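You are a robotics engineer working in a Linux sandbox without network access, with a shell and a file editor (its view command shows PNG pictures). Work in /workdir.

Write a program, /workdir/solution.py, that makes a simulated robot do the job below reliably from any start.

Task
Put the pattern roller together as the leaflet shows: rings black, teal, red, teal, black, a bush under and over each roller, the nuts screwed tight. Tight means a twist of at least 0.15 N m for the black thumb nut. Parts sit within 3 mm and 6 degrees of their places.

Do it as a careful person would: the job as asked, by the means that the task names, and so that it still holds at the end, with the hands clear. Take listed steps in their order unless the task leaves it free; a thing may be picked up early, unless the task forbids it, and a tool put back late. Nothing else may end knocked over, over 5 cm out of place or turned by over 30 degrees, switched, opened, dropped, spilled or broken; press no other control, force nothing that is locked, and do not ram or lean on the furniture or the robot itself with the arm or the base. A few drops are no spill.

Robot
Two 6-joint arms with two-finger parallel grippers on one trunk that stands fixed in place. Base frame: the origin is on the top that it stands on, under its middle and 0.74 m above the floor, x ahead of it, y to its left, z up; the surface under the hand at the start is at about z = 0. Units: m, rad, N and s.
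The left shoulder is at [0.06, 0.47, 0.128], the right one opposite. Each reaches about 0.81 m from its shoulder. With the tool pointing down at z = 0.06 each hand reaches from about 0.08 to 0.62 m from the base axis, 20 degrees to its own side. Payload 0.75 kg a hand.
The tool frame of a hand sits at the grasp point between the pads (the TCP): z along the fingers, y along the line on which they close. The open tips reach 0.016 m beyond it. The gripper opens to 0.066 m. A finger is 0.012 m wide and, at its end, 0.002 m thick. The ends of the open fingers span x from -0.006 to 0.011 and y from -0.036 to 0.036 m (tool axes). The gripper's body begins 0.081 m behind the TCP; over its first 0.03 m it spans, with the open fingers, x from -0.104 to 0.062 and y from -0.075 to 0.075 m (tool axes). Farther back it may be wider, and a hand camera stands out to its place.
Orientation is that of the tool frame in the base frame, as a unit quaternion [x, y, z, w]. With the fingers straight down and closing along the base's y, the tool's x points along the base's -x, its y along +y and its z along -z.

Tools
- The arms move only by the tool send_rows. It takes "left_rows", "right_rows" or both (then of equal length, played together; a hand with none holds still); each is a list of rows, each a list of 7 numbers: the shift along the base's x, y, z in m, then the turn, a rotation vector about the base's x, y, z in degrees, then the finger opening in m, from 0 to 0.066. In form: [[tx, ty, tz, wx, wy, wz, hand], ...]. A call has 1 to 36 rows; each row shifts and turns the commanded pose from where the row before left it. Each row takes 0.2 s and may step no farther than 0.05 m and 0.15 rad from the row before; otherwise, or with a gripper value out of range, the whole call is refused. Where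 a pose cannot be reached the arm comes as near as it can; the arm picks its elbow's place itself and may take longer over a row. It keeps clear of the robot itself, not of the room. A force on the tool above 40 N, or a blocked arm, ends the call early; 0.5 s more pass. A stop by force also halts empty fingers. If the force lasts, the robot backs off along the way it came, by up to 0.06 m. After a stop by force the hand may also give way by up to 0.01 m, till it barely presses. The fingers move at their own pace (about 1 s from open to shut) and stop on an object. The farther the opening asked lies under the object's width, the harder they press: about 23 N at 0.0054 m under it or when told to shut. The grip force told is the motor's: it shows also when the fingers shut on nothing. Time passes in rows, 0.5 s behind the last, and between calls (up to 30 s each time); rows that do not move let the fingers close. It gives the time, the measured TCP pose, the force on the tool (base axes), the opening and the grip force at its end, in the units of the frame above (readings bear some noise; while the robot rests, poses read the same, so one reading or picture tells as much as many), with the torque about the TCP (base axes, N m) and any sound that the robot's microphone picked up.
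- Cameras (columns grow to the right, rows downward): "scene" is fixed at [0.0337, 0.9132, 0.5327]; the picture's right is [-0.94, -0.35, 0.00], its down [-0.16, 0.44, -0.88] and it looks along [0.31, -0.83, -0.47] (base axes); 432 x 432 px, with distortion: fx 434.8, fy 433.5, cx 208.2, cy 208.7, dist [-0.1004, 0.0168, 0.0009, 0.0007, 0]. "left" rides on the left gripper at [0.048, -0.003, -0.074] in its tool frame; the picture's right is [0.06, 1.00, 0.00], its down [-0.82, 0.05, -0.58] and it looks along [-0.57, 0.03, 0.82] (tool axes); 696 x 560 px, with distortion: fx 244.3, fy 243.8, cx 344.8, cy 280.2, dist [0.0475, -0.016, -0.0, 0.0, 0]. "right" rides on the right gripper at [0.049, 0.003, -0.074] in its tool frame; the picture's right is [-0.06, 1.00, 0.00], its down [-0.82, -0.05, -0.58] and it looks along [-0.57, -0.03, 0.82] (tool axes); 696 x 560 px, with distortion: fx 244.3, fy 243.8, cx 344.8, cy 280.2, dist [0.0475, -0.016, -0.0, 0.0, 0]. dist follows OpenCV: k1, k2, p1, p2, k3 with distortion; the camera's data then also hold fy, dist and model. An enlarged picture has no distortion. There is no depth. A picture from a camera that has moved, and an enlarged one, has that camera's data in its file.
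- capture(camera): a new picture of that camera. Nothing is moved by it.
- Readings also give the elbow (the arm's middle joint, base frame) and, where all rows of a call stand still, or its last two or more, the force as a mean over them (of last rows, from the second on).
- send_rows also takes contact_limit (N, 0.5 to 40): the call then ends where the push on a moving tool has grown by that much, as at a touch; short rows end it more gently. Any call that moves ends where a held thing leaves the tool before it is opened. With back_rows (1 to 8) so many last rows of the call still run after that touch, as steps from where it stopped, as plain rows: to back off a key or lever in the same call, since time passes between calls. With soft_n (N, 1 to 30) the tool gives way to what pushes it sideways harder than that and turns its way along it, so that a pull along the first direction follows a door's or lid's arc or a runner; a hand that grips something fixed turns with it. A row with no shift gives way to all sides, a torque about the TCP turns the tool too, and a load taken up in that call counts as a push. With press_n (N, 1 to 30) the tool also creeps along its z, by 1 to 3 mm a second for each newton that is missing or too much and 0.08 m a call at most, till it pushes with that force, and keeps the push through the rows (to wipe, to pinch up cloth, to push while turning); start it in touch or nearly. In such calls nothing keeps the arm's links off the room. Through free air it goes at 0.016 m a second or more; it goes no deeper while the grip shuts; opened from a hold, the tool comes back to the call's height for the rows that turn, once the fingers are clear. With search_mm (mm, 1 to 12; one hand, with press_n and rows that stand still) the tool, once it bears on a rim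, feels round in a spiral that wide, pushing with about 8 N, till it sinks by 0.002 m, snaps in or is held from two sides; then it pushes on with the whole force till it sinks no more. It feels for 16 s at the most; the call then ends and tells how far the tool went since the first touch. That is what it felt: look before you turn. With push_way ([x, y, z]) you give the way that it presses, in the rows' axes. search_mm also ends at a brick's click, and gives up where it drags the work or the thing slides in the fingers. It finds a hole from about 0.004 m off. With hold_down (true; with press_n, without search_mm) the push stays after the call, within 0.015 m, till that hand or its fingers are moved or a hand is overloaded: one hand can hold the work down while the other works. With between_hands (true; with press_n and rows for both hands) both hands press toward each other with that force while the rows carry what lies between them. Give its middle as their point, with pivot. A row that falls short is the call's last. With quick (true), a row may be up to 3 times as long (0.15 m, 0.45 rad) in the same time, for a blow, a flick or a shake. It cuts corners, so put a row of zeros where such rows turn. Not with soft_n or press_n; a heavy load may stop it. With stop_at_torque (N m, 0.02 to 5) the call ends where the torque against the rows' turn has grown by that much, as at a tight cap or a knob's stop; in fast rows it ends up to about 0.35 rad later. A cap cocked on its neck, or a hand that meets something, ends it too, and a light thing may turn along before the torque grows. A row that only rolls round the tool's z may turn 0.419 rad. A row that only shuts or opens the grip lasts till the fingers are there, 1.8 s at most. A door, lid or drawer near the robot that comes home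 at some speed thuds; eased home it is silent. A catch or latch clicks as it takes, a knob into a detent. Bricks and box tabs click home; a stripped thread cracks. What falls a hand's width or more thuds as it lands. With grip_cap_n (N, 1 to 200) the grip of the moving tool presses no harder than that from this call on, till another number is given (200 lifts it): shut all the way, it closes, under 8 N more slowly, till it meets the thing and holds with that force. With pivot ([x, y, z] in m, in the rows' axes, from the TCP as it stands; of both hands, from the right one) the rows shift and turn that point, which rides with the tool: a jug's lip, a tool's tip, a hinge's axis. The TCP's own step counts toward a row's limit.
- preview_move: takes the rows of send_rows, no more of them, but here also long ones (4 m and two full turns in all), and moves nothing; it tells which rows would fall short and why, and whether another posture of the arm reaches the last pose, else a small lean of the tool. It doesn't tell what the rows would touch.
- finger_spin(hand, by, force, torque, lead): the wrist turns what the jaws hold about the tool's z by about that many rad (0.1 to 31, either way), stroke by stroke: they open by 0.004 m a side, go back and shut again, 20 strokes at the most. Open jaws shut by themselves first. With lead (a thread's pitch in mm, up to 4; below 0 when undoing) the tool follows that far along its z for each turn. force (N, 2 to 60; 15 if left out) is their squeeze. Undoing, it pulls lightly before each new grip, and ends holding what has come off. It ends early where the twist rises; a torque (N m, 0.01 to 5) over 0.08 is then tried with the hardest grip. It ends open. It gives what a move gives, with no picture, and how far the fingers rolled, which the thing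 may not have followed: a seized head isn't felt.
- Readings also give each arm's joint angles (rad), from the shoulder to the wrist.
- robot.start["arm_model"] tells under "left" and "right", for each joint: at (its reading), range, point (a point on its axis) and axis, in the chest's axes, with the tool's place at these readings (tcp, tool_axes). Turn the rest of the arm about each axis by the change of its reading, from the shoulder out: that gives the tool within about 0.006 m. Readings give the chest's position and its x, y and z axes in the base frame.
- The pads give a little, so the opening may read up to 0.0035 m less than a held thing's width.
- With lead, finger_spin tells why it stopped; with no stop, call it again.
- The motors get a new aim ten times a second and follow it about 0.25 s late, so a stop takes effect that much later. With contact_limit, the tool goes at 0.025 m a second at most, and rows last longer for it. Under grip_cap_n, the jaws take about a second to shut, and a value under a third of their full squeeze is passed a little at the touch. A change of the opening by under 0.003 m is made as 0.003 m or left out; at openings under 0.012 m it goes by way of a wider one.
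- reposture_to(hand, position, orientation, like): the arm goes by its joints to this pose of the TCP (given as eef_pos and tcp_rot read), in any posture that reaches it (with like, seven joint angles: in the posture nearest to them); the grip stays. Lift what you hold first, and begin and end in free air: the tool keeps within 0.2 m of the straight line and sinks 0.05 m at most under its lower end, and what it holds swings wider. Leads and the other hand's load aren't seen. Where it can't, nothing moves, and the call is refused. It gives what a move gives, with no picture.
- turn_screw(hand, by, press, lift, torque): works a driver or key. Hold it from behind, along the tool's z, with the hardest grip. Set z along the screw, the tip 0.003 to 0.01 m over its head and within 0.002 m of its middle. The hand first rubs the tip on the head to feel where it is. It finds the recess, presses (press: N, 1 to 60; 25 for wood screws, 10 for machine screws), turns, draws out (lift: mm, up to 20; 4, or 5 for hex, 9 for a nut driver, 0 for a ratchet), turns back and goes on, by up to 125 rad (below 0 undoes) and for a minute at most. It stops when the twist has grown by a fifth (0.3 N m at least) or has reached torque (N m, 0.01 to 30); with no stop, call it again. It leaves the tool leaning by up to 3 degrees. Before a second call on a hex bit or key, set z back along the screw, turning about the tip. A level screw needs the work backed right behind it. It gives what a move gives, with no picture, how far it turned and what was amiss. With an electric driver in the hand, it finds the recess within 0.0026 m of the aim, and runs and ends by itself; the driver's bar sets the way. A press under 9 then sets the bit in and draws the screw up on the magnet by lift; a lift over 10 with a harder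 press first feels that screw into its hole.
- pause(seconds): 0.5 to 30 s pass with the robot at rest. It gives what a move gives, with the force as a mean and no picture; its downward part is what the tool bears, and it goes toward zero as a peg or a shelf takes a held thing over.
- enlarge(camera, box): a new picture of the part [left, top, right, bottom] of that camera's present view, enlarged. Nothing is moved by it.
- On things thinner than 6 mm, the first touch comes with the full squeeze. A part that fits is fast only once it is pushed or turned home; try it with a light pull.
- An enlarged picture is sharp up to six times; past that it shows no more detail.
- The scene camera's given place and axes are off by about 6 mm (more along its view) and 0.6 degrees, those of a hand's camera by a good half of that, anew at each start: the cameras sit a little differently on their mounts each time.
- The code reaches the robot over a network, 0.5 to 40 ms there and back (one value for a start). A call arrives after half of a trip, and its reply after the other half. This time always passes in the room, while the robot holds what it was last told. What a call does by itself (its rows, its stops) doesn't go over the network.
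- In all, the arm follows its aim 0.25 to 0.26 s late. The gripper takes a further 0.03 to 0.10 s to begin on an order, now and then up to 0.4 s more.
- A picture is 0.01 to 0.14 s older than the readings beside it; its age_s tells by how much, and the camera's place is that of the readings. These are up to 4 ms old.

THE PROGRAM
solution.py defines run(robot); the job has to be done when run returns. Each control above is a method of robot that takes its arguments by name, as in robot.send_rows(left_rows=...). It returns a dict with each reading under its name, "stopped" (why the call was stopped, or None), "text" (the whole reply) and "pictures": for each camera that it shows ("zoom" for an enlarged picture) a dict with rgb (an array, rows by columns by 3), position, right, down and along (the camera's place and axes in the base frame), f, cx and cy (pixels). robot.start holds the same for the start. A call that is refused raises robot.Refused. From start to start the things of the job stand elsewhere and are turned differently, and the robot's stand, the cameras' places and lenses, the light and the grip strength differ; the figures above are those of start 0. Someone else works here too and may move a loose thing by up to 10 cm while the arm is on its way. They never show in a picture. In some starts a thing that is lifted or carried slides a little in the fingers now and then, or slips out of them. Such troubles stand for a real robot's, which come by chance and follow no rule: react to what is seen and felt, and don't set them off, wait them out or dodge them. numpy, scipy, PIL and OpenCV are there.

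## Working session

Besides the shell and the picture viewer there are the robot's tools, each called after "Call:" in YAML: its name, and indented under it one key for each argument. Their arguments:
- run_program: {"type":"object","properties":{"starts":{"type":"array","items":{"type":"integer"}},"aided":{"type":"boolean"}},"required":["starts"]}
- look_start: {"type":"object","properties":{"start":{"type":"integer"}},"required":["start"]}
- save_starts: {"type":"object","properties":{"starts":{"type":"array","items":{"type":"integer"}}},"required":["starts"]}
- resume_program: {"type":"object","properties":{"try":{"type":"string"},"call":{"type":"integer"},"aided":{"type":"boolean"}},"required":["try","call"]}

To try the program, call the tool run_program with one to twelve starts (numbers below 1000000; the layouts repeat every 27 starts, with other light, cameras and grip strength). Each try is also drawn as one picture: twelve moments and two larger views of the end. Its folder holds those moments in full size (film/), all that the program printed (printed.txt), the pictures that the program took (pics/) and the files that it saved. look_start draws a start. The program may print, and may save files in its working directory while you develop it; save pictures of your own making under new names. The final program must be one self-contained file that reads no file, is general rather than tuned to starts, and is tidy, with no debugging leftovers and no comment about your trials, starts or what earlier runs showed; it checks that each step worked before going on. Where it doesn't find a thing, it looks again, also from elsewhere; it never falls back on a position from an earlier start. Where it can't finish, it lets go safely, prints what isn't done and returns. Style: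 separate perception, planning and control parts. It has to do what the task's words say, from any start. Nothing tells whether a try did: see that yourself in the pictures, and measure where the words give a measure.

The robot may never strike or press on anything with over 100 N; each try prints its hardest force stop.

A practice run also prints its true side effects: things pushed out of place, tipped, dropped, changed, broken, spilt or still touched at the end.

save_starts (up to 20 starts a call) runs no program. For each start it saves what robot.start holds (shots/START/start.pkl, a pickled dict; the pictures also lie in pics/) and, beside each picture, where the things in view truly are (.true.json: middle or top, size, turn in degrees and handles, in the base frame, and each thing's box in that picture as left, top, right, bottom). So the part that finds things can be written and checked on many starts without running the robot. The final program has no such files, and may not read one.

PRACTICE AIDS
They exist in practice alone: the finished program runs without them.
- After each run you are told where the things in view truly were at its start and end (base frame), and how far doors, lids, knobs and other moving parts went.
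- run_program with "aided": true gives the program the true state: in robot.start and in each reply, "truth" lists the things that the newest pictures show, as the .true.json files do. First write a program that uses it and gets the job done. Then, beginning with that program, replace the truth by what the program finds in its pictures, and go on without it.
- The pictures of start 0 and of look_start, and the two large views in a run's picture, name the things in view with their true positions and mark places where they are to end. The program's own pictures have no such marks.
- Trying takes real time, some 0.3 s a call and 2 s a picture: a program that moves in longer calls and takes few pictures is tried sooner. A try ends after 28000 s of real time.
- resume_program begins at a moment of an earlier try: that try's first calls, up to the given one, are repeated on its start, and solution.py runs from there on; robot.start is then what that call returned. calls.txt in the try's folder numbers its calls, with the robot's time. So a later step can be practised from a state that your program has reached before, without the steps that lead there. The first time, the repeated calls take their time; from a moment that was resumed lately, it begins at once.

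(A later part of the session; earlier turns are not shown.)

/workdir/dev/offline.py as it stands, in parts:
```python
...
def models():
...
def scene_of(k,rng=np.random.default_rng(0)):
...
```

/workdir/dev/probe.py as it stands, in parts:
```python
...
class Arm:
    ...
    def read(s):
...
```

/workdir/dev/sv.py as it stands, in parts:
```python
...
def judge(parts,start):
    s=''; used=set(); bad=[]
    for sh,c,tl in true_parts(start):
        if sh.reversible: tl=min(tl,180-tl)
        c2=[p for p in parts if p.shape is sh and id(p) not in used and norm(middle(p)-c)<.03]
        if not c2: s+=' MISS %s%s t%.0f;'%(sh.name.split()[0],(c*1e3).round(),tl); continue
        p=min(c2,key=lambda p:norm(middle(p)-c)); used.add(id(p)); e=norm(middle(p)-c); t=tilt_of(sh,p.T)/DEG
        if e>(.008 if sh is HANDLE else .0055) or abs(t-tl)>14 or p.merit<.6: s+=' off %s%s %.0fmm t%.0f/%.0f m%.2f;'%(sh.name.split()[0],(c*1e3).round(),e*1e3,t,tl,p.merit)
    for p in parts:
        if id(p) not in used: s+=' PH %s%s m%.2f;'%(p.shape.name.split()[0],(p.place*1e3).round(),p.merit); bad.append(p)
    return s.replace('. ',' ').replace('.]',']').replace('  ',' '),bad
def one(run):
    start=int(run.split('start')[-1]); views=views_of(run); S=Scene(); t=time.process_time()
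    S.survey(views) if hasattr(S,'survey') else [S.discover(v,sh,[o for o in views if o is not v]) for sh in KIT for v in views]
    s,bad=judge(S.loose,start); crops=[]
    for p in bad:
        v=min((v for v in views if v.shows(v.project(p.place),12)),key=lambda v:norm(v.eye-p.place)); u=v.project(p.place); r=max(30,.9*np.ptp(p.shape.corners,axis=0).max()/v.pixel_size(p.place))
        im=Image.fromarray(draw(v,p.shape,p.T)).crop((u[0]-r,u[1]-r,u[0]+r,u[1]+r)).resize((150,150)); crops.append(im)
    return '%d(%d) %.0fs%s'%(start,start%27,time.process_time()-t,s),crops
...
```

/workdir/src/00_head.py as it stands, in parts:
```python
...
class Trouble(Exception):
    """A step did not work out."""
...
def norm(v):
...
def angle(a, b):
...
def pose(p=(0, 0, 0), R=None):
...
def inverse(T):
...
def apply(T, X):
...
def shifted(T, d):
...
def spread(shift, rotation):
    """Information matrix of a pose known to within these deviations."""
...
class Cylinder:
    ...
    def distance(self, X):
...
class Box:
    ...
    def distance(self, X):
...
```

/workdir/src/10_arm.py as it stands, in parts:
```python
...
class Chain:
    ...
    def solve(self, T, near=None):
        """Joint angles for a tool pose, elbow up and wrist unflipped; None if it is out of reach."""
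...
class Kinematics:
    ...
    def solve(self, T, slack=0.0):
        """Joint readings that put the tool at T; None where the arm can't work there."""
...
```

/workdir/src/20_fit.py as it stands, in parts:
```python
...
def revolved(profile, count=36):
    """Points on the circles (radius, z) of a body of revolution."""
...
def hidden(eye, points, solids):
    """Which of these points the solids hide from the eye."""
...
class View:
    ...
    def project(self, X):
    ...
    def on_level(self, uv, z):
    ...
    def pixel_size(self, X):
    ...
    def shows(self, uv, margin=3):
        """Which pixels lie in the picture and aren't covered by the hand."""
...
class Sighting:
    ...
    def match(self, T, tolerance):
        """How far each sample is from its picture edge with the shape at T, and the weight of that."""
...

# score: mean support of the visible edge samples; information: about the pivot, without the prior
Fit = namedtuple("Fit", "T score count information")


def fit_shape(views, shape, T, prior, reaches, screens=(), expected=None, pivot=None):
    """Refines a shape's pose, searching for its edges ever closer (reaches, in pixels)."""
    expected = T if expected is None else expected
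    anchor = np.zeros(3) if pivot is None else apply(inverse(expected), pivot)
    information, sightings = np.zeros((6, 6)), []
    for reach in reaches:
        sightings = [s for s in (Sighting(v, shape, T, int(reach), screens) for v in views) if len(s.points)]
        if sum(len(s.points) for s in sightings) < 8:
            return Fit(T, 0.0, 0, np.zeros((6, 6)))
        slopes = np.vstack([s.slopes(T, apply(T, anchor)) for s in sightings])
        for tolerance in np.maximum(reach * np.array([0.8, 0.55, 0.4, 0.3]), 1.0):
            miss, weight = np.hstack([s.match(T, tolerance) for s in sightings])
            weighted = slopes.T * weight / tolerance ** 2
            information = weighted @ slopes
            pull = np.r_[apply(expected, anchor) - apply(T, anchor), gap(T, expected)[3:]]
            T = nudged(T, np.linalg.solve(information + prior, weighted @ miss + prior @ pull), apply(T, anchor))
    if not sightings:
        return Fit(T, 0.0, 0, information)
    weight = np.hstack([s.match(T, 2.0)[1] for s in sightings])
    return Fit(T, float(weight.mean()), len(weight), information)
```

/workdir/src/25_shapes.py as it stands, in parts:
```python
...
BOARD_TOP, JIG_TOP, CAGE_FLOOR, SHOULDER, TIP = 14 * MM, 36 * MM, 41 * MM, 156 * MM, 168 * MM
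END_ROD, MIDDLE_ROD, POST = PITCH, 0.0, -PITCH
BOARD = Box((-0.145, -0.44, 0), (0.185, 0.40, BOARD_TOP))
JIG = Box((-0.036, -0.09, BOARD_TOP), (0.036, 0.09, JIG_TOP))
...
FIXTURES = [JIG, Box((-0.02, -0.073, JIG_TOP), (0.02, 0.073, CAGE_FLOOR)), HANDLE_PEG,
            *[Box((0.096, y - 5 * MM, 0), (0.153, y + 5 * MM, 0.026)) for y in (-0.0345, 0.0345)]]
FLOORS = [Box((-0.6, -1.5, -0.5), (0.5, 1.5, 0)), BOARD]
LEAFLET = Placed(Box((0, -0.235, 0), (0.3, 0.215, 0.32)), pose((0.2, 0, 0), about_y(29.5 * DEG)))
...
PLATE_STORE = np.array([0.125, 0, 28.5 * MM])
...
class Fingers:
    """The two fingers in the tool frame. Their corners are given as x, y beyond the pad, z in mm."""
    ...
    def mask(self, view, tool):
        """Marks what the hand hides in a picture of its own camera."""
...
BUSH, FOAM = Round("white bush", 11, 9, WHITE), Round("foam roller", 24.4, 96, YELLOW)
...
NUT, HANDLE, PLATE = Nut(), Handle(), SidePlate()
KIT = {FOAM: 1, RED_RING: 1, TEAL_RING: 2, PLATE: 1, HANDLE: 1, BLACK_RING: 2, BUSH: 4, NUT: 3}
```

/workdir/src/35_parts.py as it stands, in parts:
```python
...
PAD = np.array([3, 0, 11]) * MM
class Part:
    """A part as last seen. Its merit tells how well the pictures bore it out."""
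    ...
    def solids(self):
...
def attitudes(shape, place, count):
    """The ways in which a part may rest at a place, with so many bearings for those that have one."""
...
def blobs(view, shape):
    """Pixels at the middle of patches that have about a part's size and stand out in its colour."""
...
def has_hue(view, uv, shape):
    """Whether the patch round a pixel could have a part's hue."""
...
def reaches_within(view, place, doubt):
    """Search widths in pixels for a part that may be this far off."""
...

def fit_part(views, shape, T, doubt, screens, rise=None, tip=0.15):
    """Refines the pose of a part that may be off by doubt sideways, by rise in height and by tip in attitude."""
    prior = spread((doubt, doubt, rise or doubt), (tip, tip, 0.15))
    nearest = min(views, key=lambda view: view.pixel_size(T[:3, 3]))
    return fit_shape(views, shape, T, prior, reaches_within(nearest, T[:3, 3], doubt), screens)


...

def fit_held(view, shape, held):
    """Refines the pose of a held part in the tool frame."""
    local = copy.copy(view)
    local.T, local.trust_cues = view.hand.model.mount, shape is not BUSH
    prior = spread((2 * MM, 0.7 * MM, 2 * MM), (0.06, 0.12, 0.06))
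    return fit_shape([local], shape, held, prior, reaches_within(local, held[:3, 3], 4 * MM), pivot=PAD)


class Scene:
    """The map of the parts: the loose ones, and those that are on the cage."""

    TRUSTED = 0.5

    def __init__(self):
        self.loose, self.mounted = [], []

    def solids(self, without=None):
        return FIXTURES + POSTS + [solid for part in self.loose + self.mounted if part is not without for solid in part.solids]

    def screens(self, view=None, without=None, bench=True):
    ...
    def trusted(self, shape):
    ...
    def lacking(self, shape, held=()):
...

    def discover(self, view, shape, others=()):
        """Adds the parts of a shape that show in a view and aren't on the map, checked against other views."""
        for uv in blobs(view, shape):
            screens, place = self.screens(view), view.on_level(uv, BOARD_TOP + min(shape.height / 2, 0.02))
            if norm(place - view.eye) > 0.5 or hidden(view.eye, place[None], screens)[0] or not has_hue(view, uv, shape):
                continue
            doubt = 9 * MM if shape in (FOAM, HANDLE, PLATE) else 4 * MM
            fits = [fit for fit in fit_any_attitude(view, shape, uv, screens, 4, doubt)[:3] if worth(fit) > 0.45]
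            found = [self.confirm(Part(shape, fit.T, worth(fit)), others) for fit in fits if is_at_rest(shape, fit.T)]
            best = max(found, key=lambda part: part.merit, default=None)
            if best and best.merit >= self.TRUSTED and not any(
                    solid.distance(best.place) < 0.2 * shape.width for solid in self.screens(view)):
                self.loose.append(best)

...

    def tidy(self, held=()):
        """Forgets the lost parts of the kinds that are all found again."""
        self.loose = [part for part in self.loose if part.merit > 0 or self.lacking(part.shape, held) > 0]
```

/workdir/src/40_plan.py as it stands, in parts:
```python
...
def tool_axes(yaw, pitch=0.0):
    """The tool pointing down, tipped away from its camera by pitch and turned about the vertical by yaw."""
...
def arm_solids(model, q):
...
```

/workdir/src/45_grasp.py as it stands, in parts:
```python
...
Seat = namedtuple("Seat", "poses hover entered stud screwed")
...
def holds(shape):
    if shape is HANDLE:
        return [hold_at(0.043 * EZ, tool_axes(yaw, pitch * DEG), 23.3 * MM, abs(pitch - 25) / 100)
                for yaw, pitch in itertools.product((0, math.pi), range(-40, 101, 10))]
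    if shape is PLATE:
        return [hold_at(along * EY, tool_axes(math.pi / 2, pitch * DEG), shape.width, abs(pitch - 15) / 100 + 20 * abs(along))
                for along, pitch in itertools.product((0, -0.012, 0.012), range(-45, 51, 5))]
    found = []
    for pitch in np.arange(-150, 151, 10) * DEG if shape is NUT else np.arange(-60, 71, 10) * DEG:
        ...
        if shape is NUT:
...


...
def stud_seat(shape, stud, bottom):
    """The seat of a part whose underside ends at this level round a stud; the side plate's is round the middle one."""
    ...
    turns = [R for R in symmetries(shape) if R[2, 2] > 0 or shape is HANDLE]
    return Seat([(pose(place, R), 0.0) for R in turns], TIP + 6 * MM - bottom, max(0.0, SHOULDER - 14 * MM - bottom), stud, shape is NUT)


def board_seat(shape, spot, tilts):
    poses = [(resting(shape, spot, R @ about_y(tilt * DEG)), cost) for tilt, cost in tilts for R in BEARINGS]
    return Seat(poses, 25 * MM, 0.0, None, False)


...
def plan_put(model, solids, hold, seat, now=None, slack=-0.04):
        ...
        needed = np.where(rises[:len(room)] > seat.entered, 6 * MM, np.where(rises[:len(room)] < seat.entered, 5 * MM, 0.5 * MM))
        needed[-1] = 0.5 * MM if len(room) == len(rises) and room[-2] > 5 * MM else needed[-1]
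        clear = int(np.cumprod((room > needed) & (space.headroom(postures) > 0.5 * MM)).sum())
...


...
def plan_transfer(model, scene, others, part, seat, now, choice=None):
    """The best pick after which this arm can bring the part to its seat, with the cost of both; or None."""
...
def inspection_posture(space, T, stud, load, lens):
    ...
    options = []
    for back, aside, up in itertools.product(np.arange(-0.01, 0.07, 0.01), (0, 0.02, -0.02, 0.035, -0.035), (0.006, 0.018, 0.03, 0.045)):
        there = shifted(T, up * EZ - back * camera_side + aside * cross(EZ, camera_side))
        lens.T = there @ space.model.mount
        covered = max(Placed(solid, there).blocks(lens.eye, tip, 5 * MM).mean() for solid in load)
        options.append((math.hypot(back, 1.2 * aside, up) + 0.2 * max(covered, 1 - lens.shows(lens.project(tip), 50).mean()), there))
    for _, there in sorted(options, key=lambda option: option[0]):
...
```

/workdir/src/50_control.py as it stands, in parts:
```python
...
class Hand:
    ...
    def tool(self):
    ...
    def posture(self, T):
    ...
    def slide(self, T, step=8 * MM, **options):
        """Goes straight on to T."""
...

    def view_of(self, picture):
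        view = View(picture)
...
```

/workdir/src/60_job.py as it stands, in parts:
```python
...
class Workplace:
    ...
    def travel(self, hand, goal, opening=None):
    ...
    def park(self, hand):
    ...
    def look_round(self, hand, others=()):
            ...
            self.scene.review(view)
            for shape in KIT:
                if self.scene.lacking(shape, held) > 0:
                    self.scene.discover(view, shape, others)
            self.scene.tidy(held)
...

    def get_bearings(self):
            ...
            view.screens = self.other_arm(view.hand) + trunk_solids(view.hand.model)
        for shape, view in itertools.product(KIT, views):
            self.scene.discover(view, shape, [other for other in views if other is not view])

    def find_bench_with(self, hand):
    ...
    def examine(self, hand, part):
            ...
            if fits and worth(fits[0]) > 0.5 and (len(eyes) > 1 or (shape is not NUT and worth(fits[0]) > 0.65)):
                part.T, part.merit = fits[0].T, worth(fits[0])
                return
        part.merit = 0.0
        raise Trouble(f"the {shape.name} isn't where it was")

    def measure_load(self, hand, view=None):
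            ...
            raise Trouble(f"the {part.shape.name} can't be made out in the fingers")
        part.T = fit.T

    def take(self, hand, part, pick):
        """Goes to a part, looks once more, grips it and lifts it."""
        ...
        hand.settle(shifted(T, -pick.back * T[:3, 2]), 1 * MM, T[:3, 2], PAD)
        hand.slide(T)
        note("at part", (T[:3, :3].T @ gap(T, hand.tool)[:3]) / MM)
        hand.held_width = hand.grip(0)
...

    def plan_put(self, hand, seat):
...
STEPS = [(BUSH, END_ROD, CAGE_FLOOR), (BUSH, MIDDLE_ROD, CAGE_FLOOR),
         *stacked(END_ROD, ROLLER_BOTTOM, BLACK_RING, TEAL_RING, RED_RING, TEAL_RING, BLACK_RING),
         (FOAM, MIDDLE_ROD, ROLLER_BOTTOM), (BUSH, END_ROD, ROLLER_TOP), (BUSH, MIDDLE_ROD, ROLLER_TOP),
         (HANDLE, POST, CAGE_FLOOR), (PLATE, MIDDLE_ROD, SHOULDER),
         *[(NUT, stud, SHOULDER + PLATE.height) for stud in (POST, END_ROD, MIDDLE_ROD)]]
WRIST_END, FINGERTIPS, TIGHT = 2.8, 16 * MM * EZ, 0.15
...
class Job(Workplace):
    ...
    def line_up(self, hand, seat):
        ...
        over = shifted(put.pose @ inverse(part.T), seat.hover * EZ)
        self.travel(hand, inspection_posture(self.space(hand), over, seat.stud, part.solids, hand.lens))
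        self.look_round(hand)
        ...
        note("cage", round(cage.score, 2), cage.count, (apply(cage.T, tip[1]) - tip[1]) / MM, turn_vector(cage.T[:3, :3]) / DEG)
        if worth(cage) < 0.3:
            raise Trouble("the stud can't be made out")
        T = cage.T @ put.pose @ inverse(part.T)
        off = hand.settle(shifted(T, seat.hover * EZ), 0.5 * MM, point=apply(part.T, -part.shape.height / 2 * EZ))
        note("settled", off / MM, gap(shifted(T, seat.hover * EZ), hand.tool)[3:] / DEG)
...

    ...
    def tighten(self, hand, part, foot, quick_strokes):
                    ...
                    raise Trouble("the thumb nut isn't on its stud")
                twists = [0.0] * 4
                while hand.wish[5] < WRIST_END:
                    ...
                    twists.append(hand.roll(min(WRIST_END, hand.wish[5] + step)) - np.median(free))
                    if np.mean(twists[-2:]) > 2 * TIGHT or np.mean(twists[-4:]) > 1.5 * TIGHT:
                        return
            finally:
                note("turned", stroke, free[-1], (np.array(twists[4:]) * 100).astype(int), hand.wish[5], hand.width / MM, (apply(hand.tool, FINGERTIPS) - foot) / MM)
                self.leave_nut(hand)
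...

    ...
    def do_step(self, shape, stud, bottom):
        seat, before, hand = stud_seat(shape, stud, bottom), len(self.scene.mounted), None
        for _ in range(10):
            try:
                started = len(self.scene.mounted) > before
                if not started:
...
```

View /workdir/pics/ph.png

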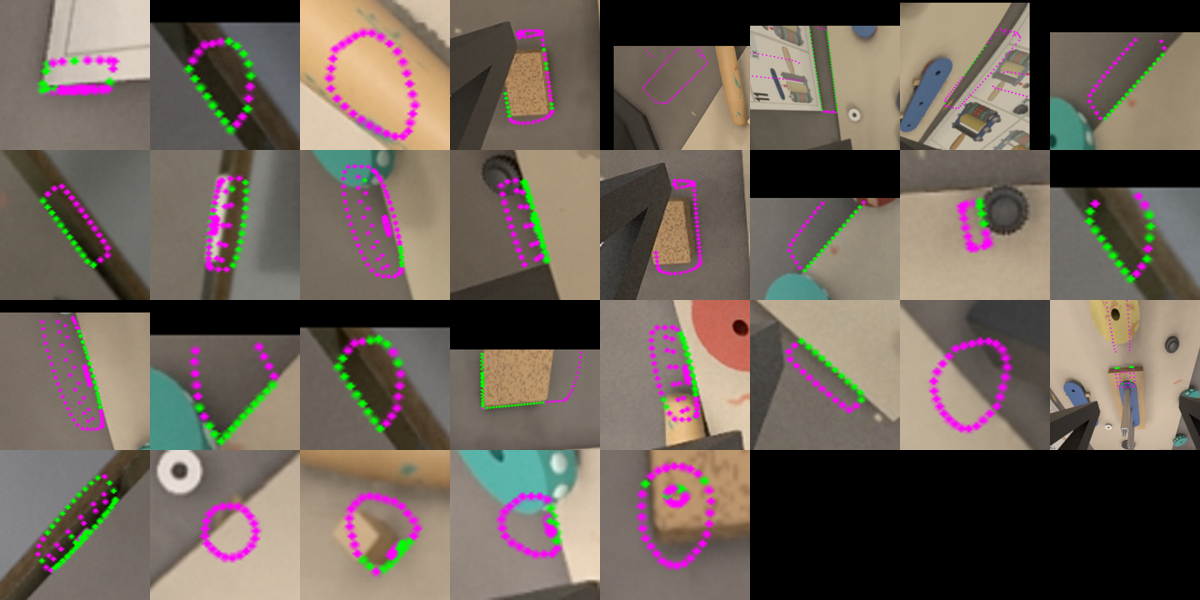

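```bash
cd /workdir; python - <<'E'
p='src/20_fit.py'; s=open(p).read()
s=s.replace('''# score: mean support of the visible edge samples; information: about the pivot, without the prior
Fit = namedtuple("Fit", "T score count information")
''','''# score: mean support of the visible edge samples; weakest: that on the worst side; information: about the pivot, without the prior
Fit = namedtuple("Fit", "T score weakest count information")
COMPASS = revolved([(1, 0)], 8)[:, :2]
''')
s=s.replace("return Fit(T, 0.0, 0, np.zeros((6, 6)))","return Fit(T, 0.0, 0.0, 0, np.zeros((6, 6)))").replace("return Fit(T, 0.0, 0, information)","return Fit(T, 0.0, 0.0, 0, information)")
s=s.replace('''    weight = np.hstack([s.match(T, 2.0)[1] for s in sightings])
    return Fit(T, float(weight.mean()), len(weight), information)
''','''    weights, weakest = [s.match(T, 2.0)[1] for s in sightings], 0.0
    for sighting, weight in zip(sightings, weights):
        sides = np.maximum(sighting.normal @ COMPASS.T, 0) ** 3
        weakest += len(weight) * ((weight @ sides + 0.2) / (sides.sum(0) + 1)).min()
    weight = np.hstack(weights)
    return Fit(T, float(weight.mean()), weakest / len(weight), len(weight), information)
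''')
open(p,'w').write(s)

p='src/25_shapes.py'; s=open(p).read()
s=s.replace("BOARD = Box((-0.145, -0.44, 0),","BOARD = Box((-0.145, -0.44, -0.1),")
open(p,'w').write(s)

p='src/35_parts.py'; s=open(p).read()
old=s[s.index("def fit_part("):s.index("def fit_held(")]
s=s.replace(old,'''def fit_rims(views, shape, T, prior, reaches, screens=(), pivot=None):
    """Like fit_shape. A ring with a relief shows two rims, so it is also tried nearer and farther."""
    fits = [fit_shape(views, shape, T, prior, reaches, screens, pivot=pivot)]
    sight = fits[0].T[:3, 3] - views[0].eye
    if getattr(shape, "relief", 0) > 2.5 * views[0].pixel_size(T[:3, 3]):
        fits += [fit_shape(views, shape, shifted(fits[0].T, share * sight), prior, [4, 3], screens, T, pivot) for share in (-0.04, 0.04)]
    return max(fits, key=lambda fit: fit.score - 2 * norm(fit.T[:3, 3] - T[:3, 3]))


def fit_part(views, shape, T, doubt, screens, rise=None, tip=0.15):
    """Refines the pose of a part that may be off by doubt sideways, by rise in height and by tip in attitude."""
    prior = spread((doubt, doubt, rise or doubt), (tip, tip, 0.15))
    return fit_rims(views, shape, T, prior, reaches_within(views[0], T[:3, 3], doubt), screens)


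def worth(fit):
    return fit.score * min(1.0, fit.count / 16)


def merit_of(fit):
    """Like worth, but low where the support is all on one side, as it is at a straight edge."""
    return (0.65 * fit.score + 0.45 * fit.weakest) * min(1.0, fit.count / 16)


def is_at_rest(shape, T, slack=5 * MM):
    """Whether a part in this pose would be borne by the table or the board, and clear of the leaflet."""
    corners = apply(T, shape.corners)
    room = min(floor.distance(corners).min() for floor in FLOORS)
    borne = corners[:, 2].min() < slack + 2 * MM or BOARD.distance(corners.mean(0) * (1, 1, 0)) < 3 * MM
    return borne and -slack < room < (18 * MM if shape is PLATE else slack + 2 * MM) and LEAFLET.distance(corners).min() > -2 * slack


def above_ground(shape, T, eye):
    """A pose moved up its sight line as far as the part seemed sunk into the board or the table."""
    sunk = max(0.0, -min(floor.distance(apply(T, shape.corners)).min() for floor in FLOORS))
    return shifted(T, sunk * (eye - T[:3, 3]) / (eye - T[:3, 3])[2])


def placings(view, shape, uv, count):
    """The poses in which a resting part would have its middle at a pixel."""
    for R in attitudes(shape, view.on_level(uv, BOARD_TOP + shape.height / 2), count):
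        for level in (BOARD_TOP, 0.0, PLATE_STORE[2] - PLATE.height / 2)[:2 + (shape is PLATE)]:
            T = pose(view.on_level(uv, level - (shape.corners @ R.T)[:, 2].min()), R)
            if is_at_rest(shape, T, 8 * MM) and (level <= BOARD_TOP or norm(T[:3, 3] - PLATE_STORE) < 0.04):
                yield T


def fit_any_attitude(view, shape, uv, screens, count, doubt):
    """The best fits of a resting part whose middle shows at a pixel."""
    prior = spread((doubt, doubt, 2 * MM), 0.15)
    rough = [(T, fit_shape([view], shape, T, prior, reaches_within(view, T[:3, 3], doubt)[:2], screens)) for T in placings(view, shape, uv, count)]
    rough.sort(key=lambda pair: -worth(pair[1]))
    fits = [fit_shape([view], shape, fit.T, prior, [5, 3], screens, T) for T, fit in rough[:8]]
    return sorted((fit for fit in fits if is_at_rest(shape, fit.T)), key=lambda fit: -worth(fit))


''')
s=s.replace("return fit_shape([local], shape, held, prior, reaches_within(local, held[:3, 3], 4 * MM), pivot=PAD)","return fit_rims([local], shape, held, prior, reaches_within(local, held[:3, 3], 4 * MM), pivot=PAD)")
old=s[s.index("    def discover(self"):s.index("    def tidy(self")]
s=s.replace(old,'''    def discover(self, shape, views, others=(), held=()):
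        """Adds the lacking parts of a shape that show best in these views, checked against them and the others."""
        found = []
        for view in views:
            screens = self.screens(view)
            for uv in blobs(view, shape):
                place = view.on_level(uv, BOARD_TOP + min(shape.height / 2, 0.02))
                known = any(part.merit > 0.7 and norm(view.project(part.place) - uv) * view.pixel_size(place) < shape.width / 2 for part in found)
                if not known and norm(place - view.eye) < 0.5 and not hidden(view.eye, place[None], screens)[0] and has_hue(view, uv, shape):
                    fits = fit_any_attitude(view, shape, uv, screens, 4, 9 * MM if shape in (FOAM, HANDLE, PLATE) else 4 * MM)
                    found += [self.confirm(Part(shape, fit.T), view, [*views, *others]) for fit in fits[:4] if merit_of(fit) > 0.36]
        for part in sorted(found, key=lambda part: -part.merit):
            if part.merit >= self.TRUSTED and self.lacking(shape, held) > 0 and not any(
                    solid.distance(part.place) < 0.2 * shape.width for solid in self.screens(views[0]) + FIXTURES * (shape in (NUT, BUSH))):
                self.loose.append(part)

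    def confirm(self, part, source, views):
        """Fits a part to the view that it was found in and the nearest others that should show it, and sets its merit."""
        views = [view for view in views if view is not source and norm(part.place - view.eye) < 0.5
                 and view.shows(view.project(part.points)).mean() > 0.8 and hidden(view.eye, part.points, self.screens(view)).mean() < 0.3]
        views = [source] + sorted(views, key=lambda view: view.pixel_size(part.place))[:3]
        fit = fit_part(views, part.shape, part.T, 5 * MM, self.screens(), 3 * MM, 0.1)
        part.T, part.merit = fit.T, merit_of(fit) * is_at_rest(part.shape, fit.T) * (1.0 if len(views) > 1 else 0.8)
        return part

''')
s=s.replace("TRUSTED = 0.5","TRUSTED = 0.38")
open(p,'w').write(s)

p='src/60_job.py'; s=open(p).read()
s=s.replace("self.scene.discover(view, shape, others)","self.scene.discover(shape, [view], others, held)")
s=s.replace('''        for shape, view in itertools.product(KIT, views):
            self.scene.discover(view, shape, [other for other in views if other is not view])
''','''        for shape in KIT:
            self.scene.discover(shape, views)
''')
open(p,'w').write(s)
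p='dev/sv.py'; s=open(p).read()
s=s.replace("    S.survey(views) if hasattr(S,'survey') else [S.discover(v,sh,[o for o in views if o is not v]) for sh in KIT for v in views]","    S.lacking=lambda *a:1\n    for sh in KIT: S.discover(sh,views)").replace("p.merit<.6","p.merit<.55")
open(p,'w').write(s)
E
time python dev/sv.py 028
```

```text
108(0) 31s PH black[ 190 -204  17] m0.42; PH white[161 400 26] m0.39; PH thumb[ -60 -354  26] m0.38;
109(1) 28s off black[-125 396  21] 1mm t2/0 m0.53; off thumb[ 200 -400  10] 2mm t48/0 m0.79; PH white[158 412  3] m0.39;
111(3) 29s off thumb[-201 -187  12] 5mm t4/90 m0.66; PH white[137 366 28] m0.42;
115(7) 30s off thumb[ 226 -318  10] 5mm t4/144 m0.73;
116(8) 30s
117(9) 32s PH black[192 529 26] m0.39;
real	1m35.206s
user	3m2.775s
sys	0m0.386s
```

```bash
cd /workdir; python - <<'E'
p='src/35_parts.py'; s=open(p).read()
s=s.replace("TRUSTED = 0.38","TRUSTED = 0.44"); open(p,'w').write(s)
p='src/45_grasp.py'; s=open(p).read()
s=s.replace("max(0.0, SHOULDER - 14 * MM - bottom)","max(2.5 * MM, SHOULDER - 14 * MM - bottom)").replace("return Seat(poses, 25 * MM, 0.0, None, False)","return Seat(poses, 25 * MM, 2.5 * MM, None, False)")
s=s.replace('''23.3 * MM, abs(pitch - 25) / 100)
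                for yaw, pitch in itertools.product((0, math.pi), range(-40, 101, 10))]''','''23.3 * MM, abs(pitch - 15) / 100 + 0.4 * (pitch > 45))
                for yaw, pitch in itertools.product((0, math.pi), range(-100, 101, 10))]''')
s=s.replace('''needed[-1] = 0.5 * MM if len(room) == len(rises) and room[-2] > 5 * MM else needed[-1]''','''needed[-1] = 0.5 * MM if len(room) == len(rises) and room[-2] > 3.2 * MM else needed[-1]''')
s=s.replace('''    for back, aside, up in itertools.product(np.arange(-0.01, 0.07, 0.01), (0, 0.02, -0.02, 0.035, -0.035), (0.006, 0.018, 0.03, 0.045)):
''','''    for back, aside, up in itertools.product((-0.12, -0.08, -0.04, *np.arange(-0.01, 0.07, 0.01)), (0, 0.02, -0.02, 0.035, -0.035),
                                             (-0.07, -0.035, 0.006, 0.018, 0.03, 0.045)):
''').replace("+ 0.2 * max(covered,","+ 0.3 * max(covered,")
open(p,'w').write(s)
p='src/50_control.py'; s=open(p).read()
s=s.replace('''    def view_of(self, picture):''','''    def present_lens(self):
        """The lens with what the fingers hide at their present opening."""
        lens = copy.copy(self.lens)
        lens.T, lens.free = self.model.mount, np.ones_like(lens.free)
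        Fingers(self.width).mask(lens, pose())
        return lens

    def view_of(self, picture):''')
open(p,'w').write(s)
p='src/60_job.py'; s=open(p).read()
s=s.replace("part.solids, hand.lens))","part.solids, hand.present_lens()))")
s=s.replace('''        if worth(cage) < 0.3:
            raise Trouble("the stud can't be made out")
        T = cage.T @ put.pose @ inverse(part.T)
        off =''','''        T = (cage.T if worth(cage) > 0.3 else pose()) @ put.pose @ inverse(part.T)
        if hand.tool[2, 3] < T[2, 3] + seat.hover - 5 * MM:
            self.travel(hand, hand.posture(shifted(T, (seat.hover + 6 * MM) * EZ)))
        off =''')
s=s.replace('''                hand.slide(T)
                part = self.let_go''','''                hand.slide(shifted(T, put.release * EZ))
                part = self.let_go''')
s=s.replace('''                part.T, part.merit = fits[0].T, worth(fits[0])
                return
''','''                part.T, part.merit = above_ground(shape, fits[0].T, view.eye), worth(fits[0])
                return
            if not fits or worth(fits[0]) < 0.3:
                break
''')
s=s.replace('''        part.T = fit.T
        T = part.T @ to_tool
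''','''        part.T = above_ground(part.shape, fit.T, view.eye)
        T = part.T @ to_tool
''')
s=s.replace("np.mean(twists[-4:]) > 1.5 * TIGHT","np.mean(twists[-10:]) > 1.4 * TIGHT").replace("twists = [0.0] * 4","twists = [0.0] * 10").replace("np.array(twists[4:])","np.array(twists[10:])")
s=s.replace("for _ in range(10):\n            try:\n                started","for _ in range(12):\n            try:\n                started")
open(p,'w').write(s)
E
cat > /tmp/h.py <<'E'
import sys; sys.path.insert(0,'/workdir/dev')
from offline import *
M=models(); park={s:M[s].solve(pose([-.08,.42*(1 if s=='left' else -1.1),.27],tool_axes(0))) for s in M}
for k in (0,1,8,9,10,11,16,17,18,19,22,25):
    S=scene_of(k); t0=time.time()
    for sh,stud,b in STEPS[:10]:
        part=S.trusted(sh)[0] if S.trusted(sh) else Part(sh,pose())
        if part in S.loose: S.loose.remove(part)
        part.T=stud_seat(sh,stud,b*MM).poses[0][0]; S.mounted.append(part)
    part=S.trusted(HANDLE)[0]; seat=stud_seat(HANDLE,POST,41*MM); m=M['right']; oth=arm_solids(M['left'],park['left'])
    p=plan_transfer(m,S,oth,part,seat,park['right'])
    if p:
        put=plan_put(m,S.solids(part)+oth,p.hold,seat); a=inverse(p.hold.held)[:3,2]
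        print(k,'pitch %.0f cost %.2f release %.0f'%(math.copysign(angle(a,-EZ),-p.hold.held[0,2])/DEG,p.cost,put.release*1e3),p.hold.held[:3,2],'%.0fs'%(time.time()-t0))
    else: print(k,None)
E
python /tmp/h.py
```

```text
0 pitch 30 cost 0.22 release 0 [-0.5  0.  -0.9] 0s
1 pitch 30 cost 0.48 release 0 [-0.5  0.  -0.9] 0s
8 pitch 30 cost 0.33 release 0 [-0.5  0.  -0.9] 0s
9 pitch -40 cost 0.64 release 0 [ 0.6  0.  -0.8] 0s
10 pitch 30 cost 0.30 release 0 [-0.5  0.  -0.9] 0s
11 pitch 30 cost 0.27 release 0 [-0.5  0.  -0.9] 0s
16 pitch 30 cost 0.29 release 0 [-0.5  0.  -0.9] 0s
17 pitch 30 cost 0.28 release 0 [-0.5  0.  -0.9] 0s
18 pitch 30 cost 0.30 release 0 [-0.5  0.  -0.9] 0s
19 pitch 30 cost 0.31 release 0 [-0.5  0.  -0.9] 0s
22 pitch 30 cost 0.28 release 0 [-0.5  0.  -0.9] 0s
25 pitch 30 cost 0.23 release 0 [-0.5  0.  -0.9] 0s
```

```bash
cd /workdir && ls && ls src dev && wc -l src/*.py && cat solution.py && cat dev/lab.py
```

```text
dev
pics
runs
shots
solution.py
src
start0
dev:
__pycache__
calls.py
dims.py
geo1.py
geo2.py
geo3.py
geo4.py
geo5.py
kin.py
lab.py
lagfit.py
mont.py
mv.py
offline.py
poses.pkl
probe.py
quick.pkl
quick.py
refit.py
replay.py
stat.py
sum.py
sv.py
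truth.py

src:
00_head.py
10_arm.py
20_fit.py
25_shapes.py
30_sight.py
35_parts.py
40_plan.py
45_grasp.py
50_control.py
60_job.py
   182 src/00_head.py
   155 src/10_arm.py
   249 src/20_fit.py
   217 src/25_shapes.py
    84 src/30_sight.py
   241 src/35_parts.py
   215 src/40_plan.py
   175 src/45_grasp.py
   206 src/50_control.py
   515 src/60_job.py
  2239 total
import sys; sys.path.insert(0,'/workdir/dev')
from lab import *
def main(job):
    job.get_bearings(); mapped(job)
    try: job.do(STEPS)
    finally: job.withdraw()
run=lab(main)
import sys,glob,time,pickle,json
for _f in sorted(glob.glob('/workdir/src/[0-6]*.py')): exec(compile(open(_f).read(),_f,'exec'))
from probe import Log
from PIL import Image
np.set_printoptions(precision=1,suppress=True,linewidth=170)
J=[None]; NPIC=[0]
def note(*a):
    f=lambda x: '%.2f'%x if isinstance(x,float) and abs(x)>=.1 else '%.3f'%x if isinstance(x,float) else str(x)
    print('%4.0f'%J[0].link.readings['time_s'] if J[0] else '','p%d'%NPIC[0],*map(f,a))
def draw(v,shape,T,img=None,screens=(),reach=3):
    img=(255*(v.rgb/255)**.7).astype(np.uint8) if img is None else img
    s=Sighting(v,shape,T,reach,screens)
    if len(s.points):
        m,w=s.match(T,2.0)
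        for u,ww in zip(s.uv,w): cv2.circle(img,tuple(np.round(u*16).astype(int)),16,(0,255,0) if ww>0.3 else (255,0,255),-1,cv2.LINE_AA,4)
    return img
N=[0]
def show(tag,v,*things):
    img=None
    for sh,T in things: img=draw(v,sh,T,img)
    N[0]+=1; Image.fromarray(v.rgb if img is None else img).save(f'v{N[0]:03d}_{tag}.jpg',quality=92)
FITS={}; VIEWS={}
_vo=Hand.view_of
def _view_of(s,pic):
    v=_vo(s,pic); v.pic=pic; v.n=NPIC[0]; return v
Hand.view_of=_view_of
_look=Hand.look
def _lk(s,*a,**k):
    NPIC[0]+=1; v=_look(s,*a,**k)
    VIEWS[v.n]=dict(side=s.side,q=v.q,T=v.T,mount=s.model.mount,opening=v.opening,doubt=s.model.doubt(v.q),load=s.load and (s.load.shape.name,s.load.T.copy())); return v
Hand.look=_lk
_fs=fit_shape
def fit_shape(views,shape,T,prior,reaches,screens=(),expected=None,pivot=None):
    f=_fs(views,shape,T,prior,reaches,screens,expected,pivot)
    v=views[0]
    if J[0] and hasattr(v,'n') and not isinstance(shape,Fingers) and reaches and reaches[-1]<=3:
        key=(getattr(shape,'name',type(shape).__name__),)+tuple(np.round(T[:3,3]/.04).astype(int)); d=FITS.setdefault(v.n,{})
        if key not in d or d[key][0]<f.score: d[key]=(f.score,f.count,inverse(v.T)@f.T,inverse(v.T)@T)
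    return f
SHAPES={s.name:s for s in KIT}; SHAPES.update(Bench=Bench(),Cage=Cage())
def state(job):
    return dict(hands={h.side:{k:getattr(h,k) for k in('model','told_mount','aim','bias','aim_known','wish','heading','opening','held_width')}|dict(load=h.load and (h.load.shape.name,h.load.T.copy())) for h in job.hands},
        loose=[(p.shape.name,p.T,p.merit) for p in job.scene.loose],mounted=[(p.shape.name,p.T,p.merit) for p in job.scene.mounted],parked=[h.side for h in job.parked],calls=len(job.link.robot.log)-1+BASE[0])
BASE=[0]
def restore(job,st):
    for h in job.hands:
        for k,v in st['hands'][h.side].items(): setattr(h,k,v)
        h.load=h.load and Part(SHAPES[h.load[0]],h.load[1])
    job.scene.loose=[Part(SHAPES[n],T,m) for n,T,m in st['loose']]; job.scene.mounted=[Part(SHAPES[n],T,m) for n,T,m in st['mounted']]
    job.parked={h for h in job.hands if h.side in st['parked']}; BASE[0]=st['calls']
_ds=Job.do_step
def _do_step(s,*step):
    k=[i for i,x in enumerate(STEPS) if x==step][0]; st=state(s); pickle.dump(st,open(f'state{k}.pkl','wb')); note('step',k,'call',st['calls'],'cpu %.0f'%time.process_time())
    return _ds(s,*step)
Job.do_step=_do_step
def mapped(job):
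    for sh in KIT: print('  ',sh.name,' '.join('(%.0f,%.0f,%.0f t%.0f m%.2f)'%(*p.place*1e3,tilt_of(sh,p.T)/DEG,p.merit) for p in job.scene.loose if p.shape is sh))
def lab(f,resume=None):
    def run(robot):
        sys.stdout=open('out.txt','w',buffering=1); L=Log(robot)
        if resume:
            d=glob.glob(f'/workdir/runs/{resume[0]}')[0]; first=pickle.load(open(d+'/first.pkl','rb')); L.start={**first,**{k:v for k,v in robot.start.items() if k!='pictures'}}
            L.start['pictures']=first['pictures']
        else: first=robot.start
        pickle.dump(first,open('first.pkl','wb'))
        job=J[0]=Job(L)
        if resume: restore(job,pickle.load(open(d+f'/state{resume[1]}.pkl','rb')))
        try: f(job)
        except Exception:
            import traceback; traceback.print_exc(file=sys.stdout)
        finally:
            note('end','cpu %.0f'%time.process_time()); L.save(); pickle.dump((VIEWS,FITS),open('views.pkl','wb')); pickle.dump(state(job),open('state_end.pkl','wb')); sys.stdout.close(); sys.stdout=sys.__stdout__
    return run
```

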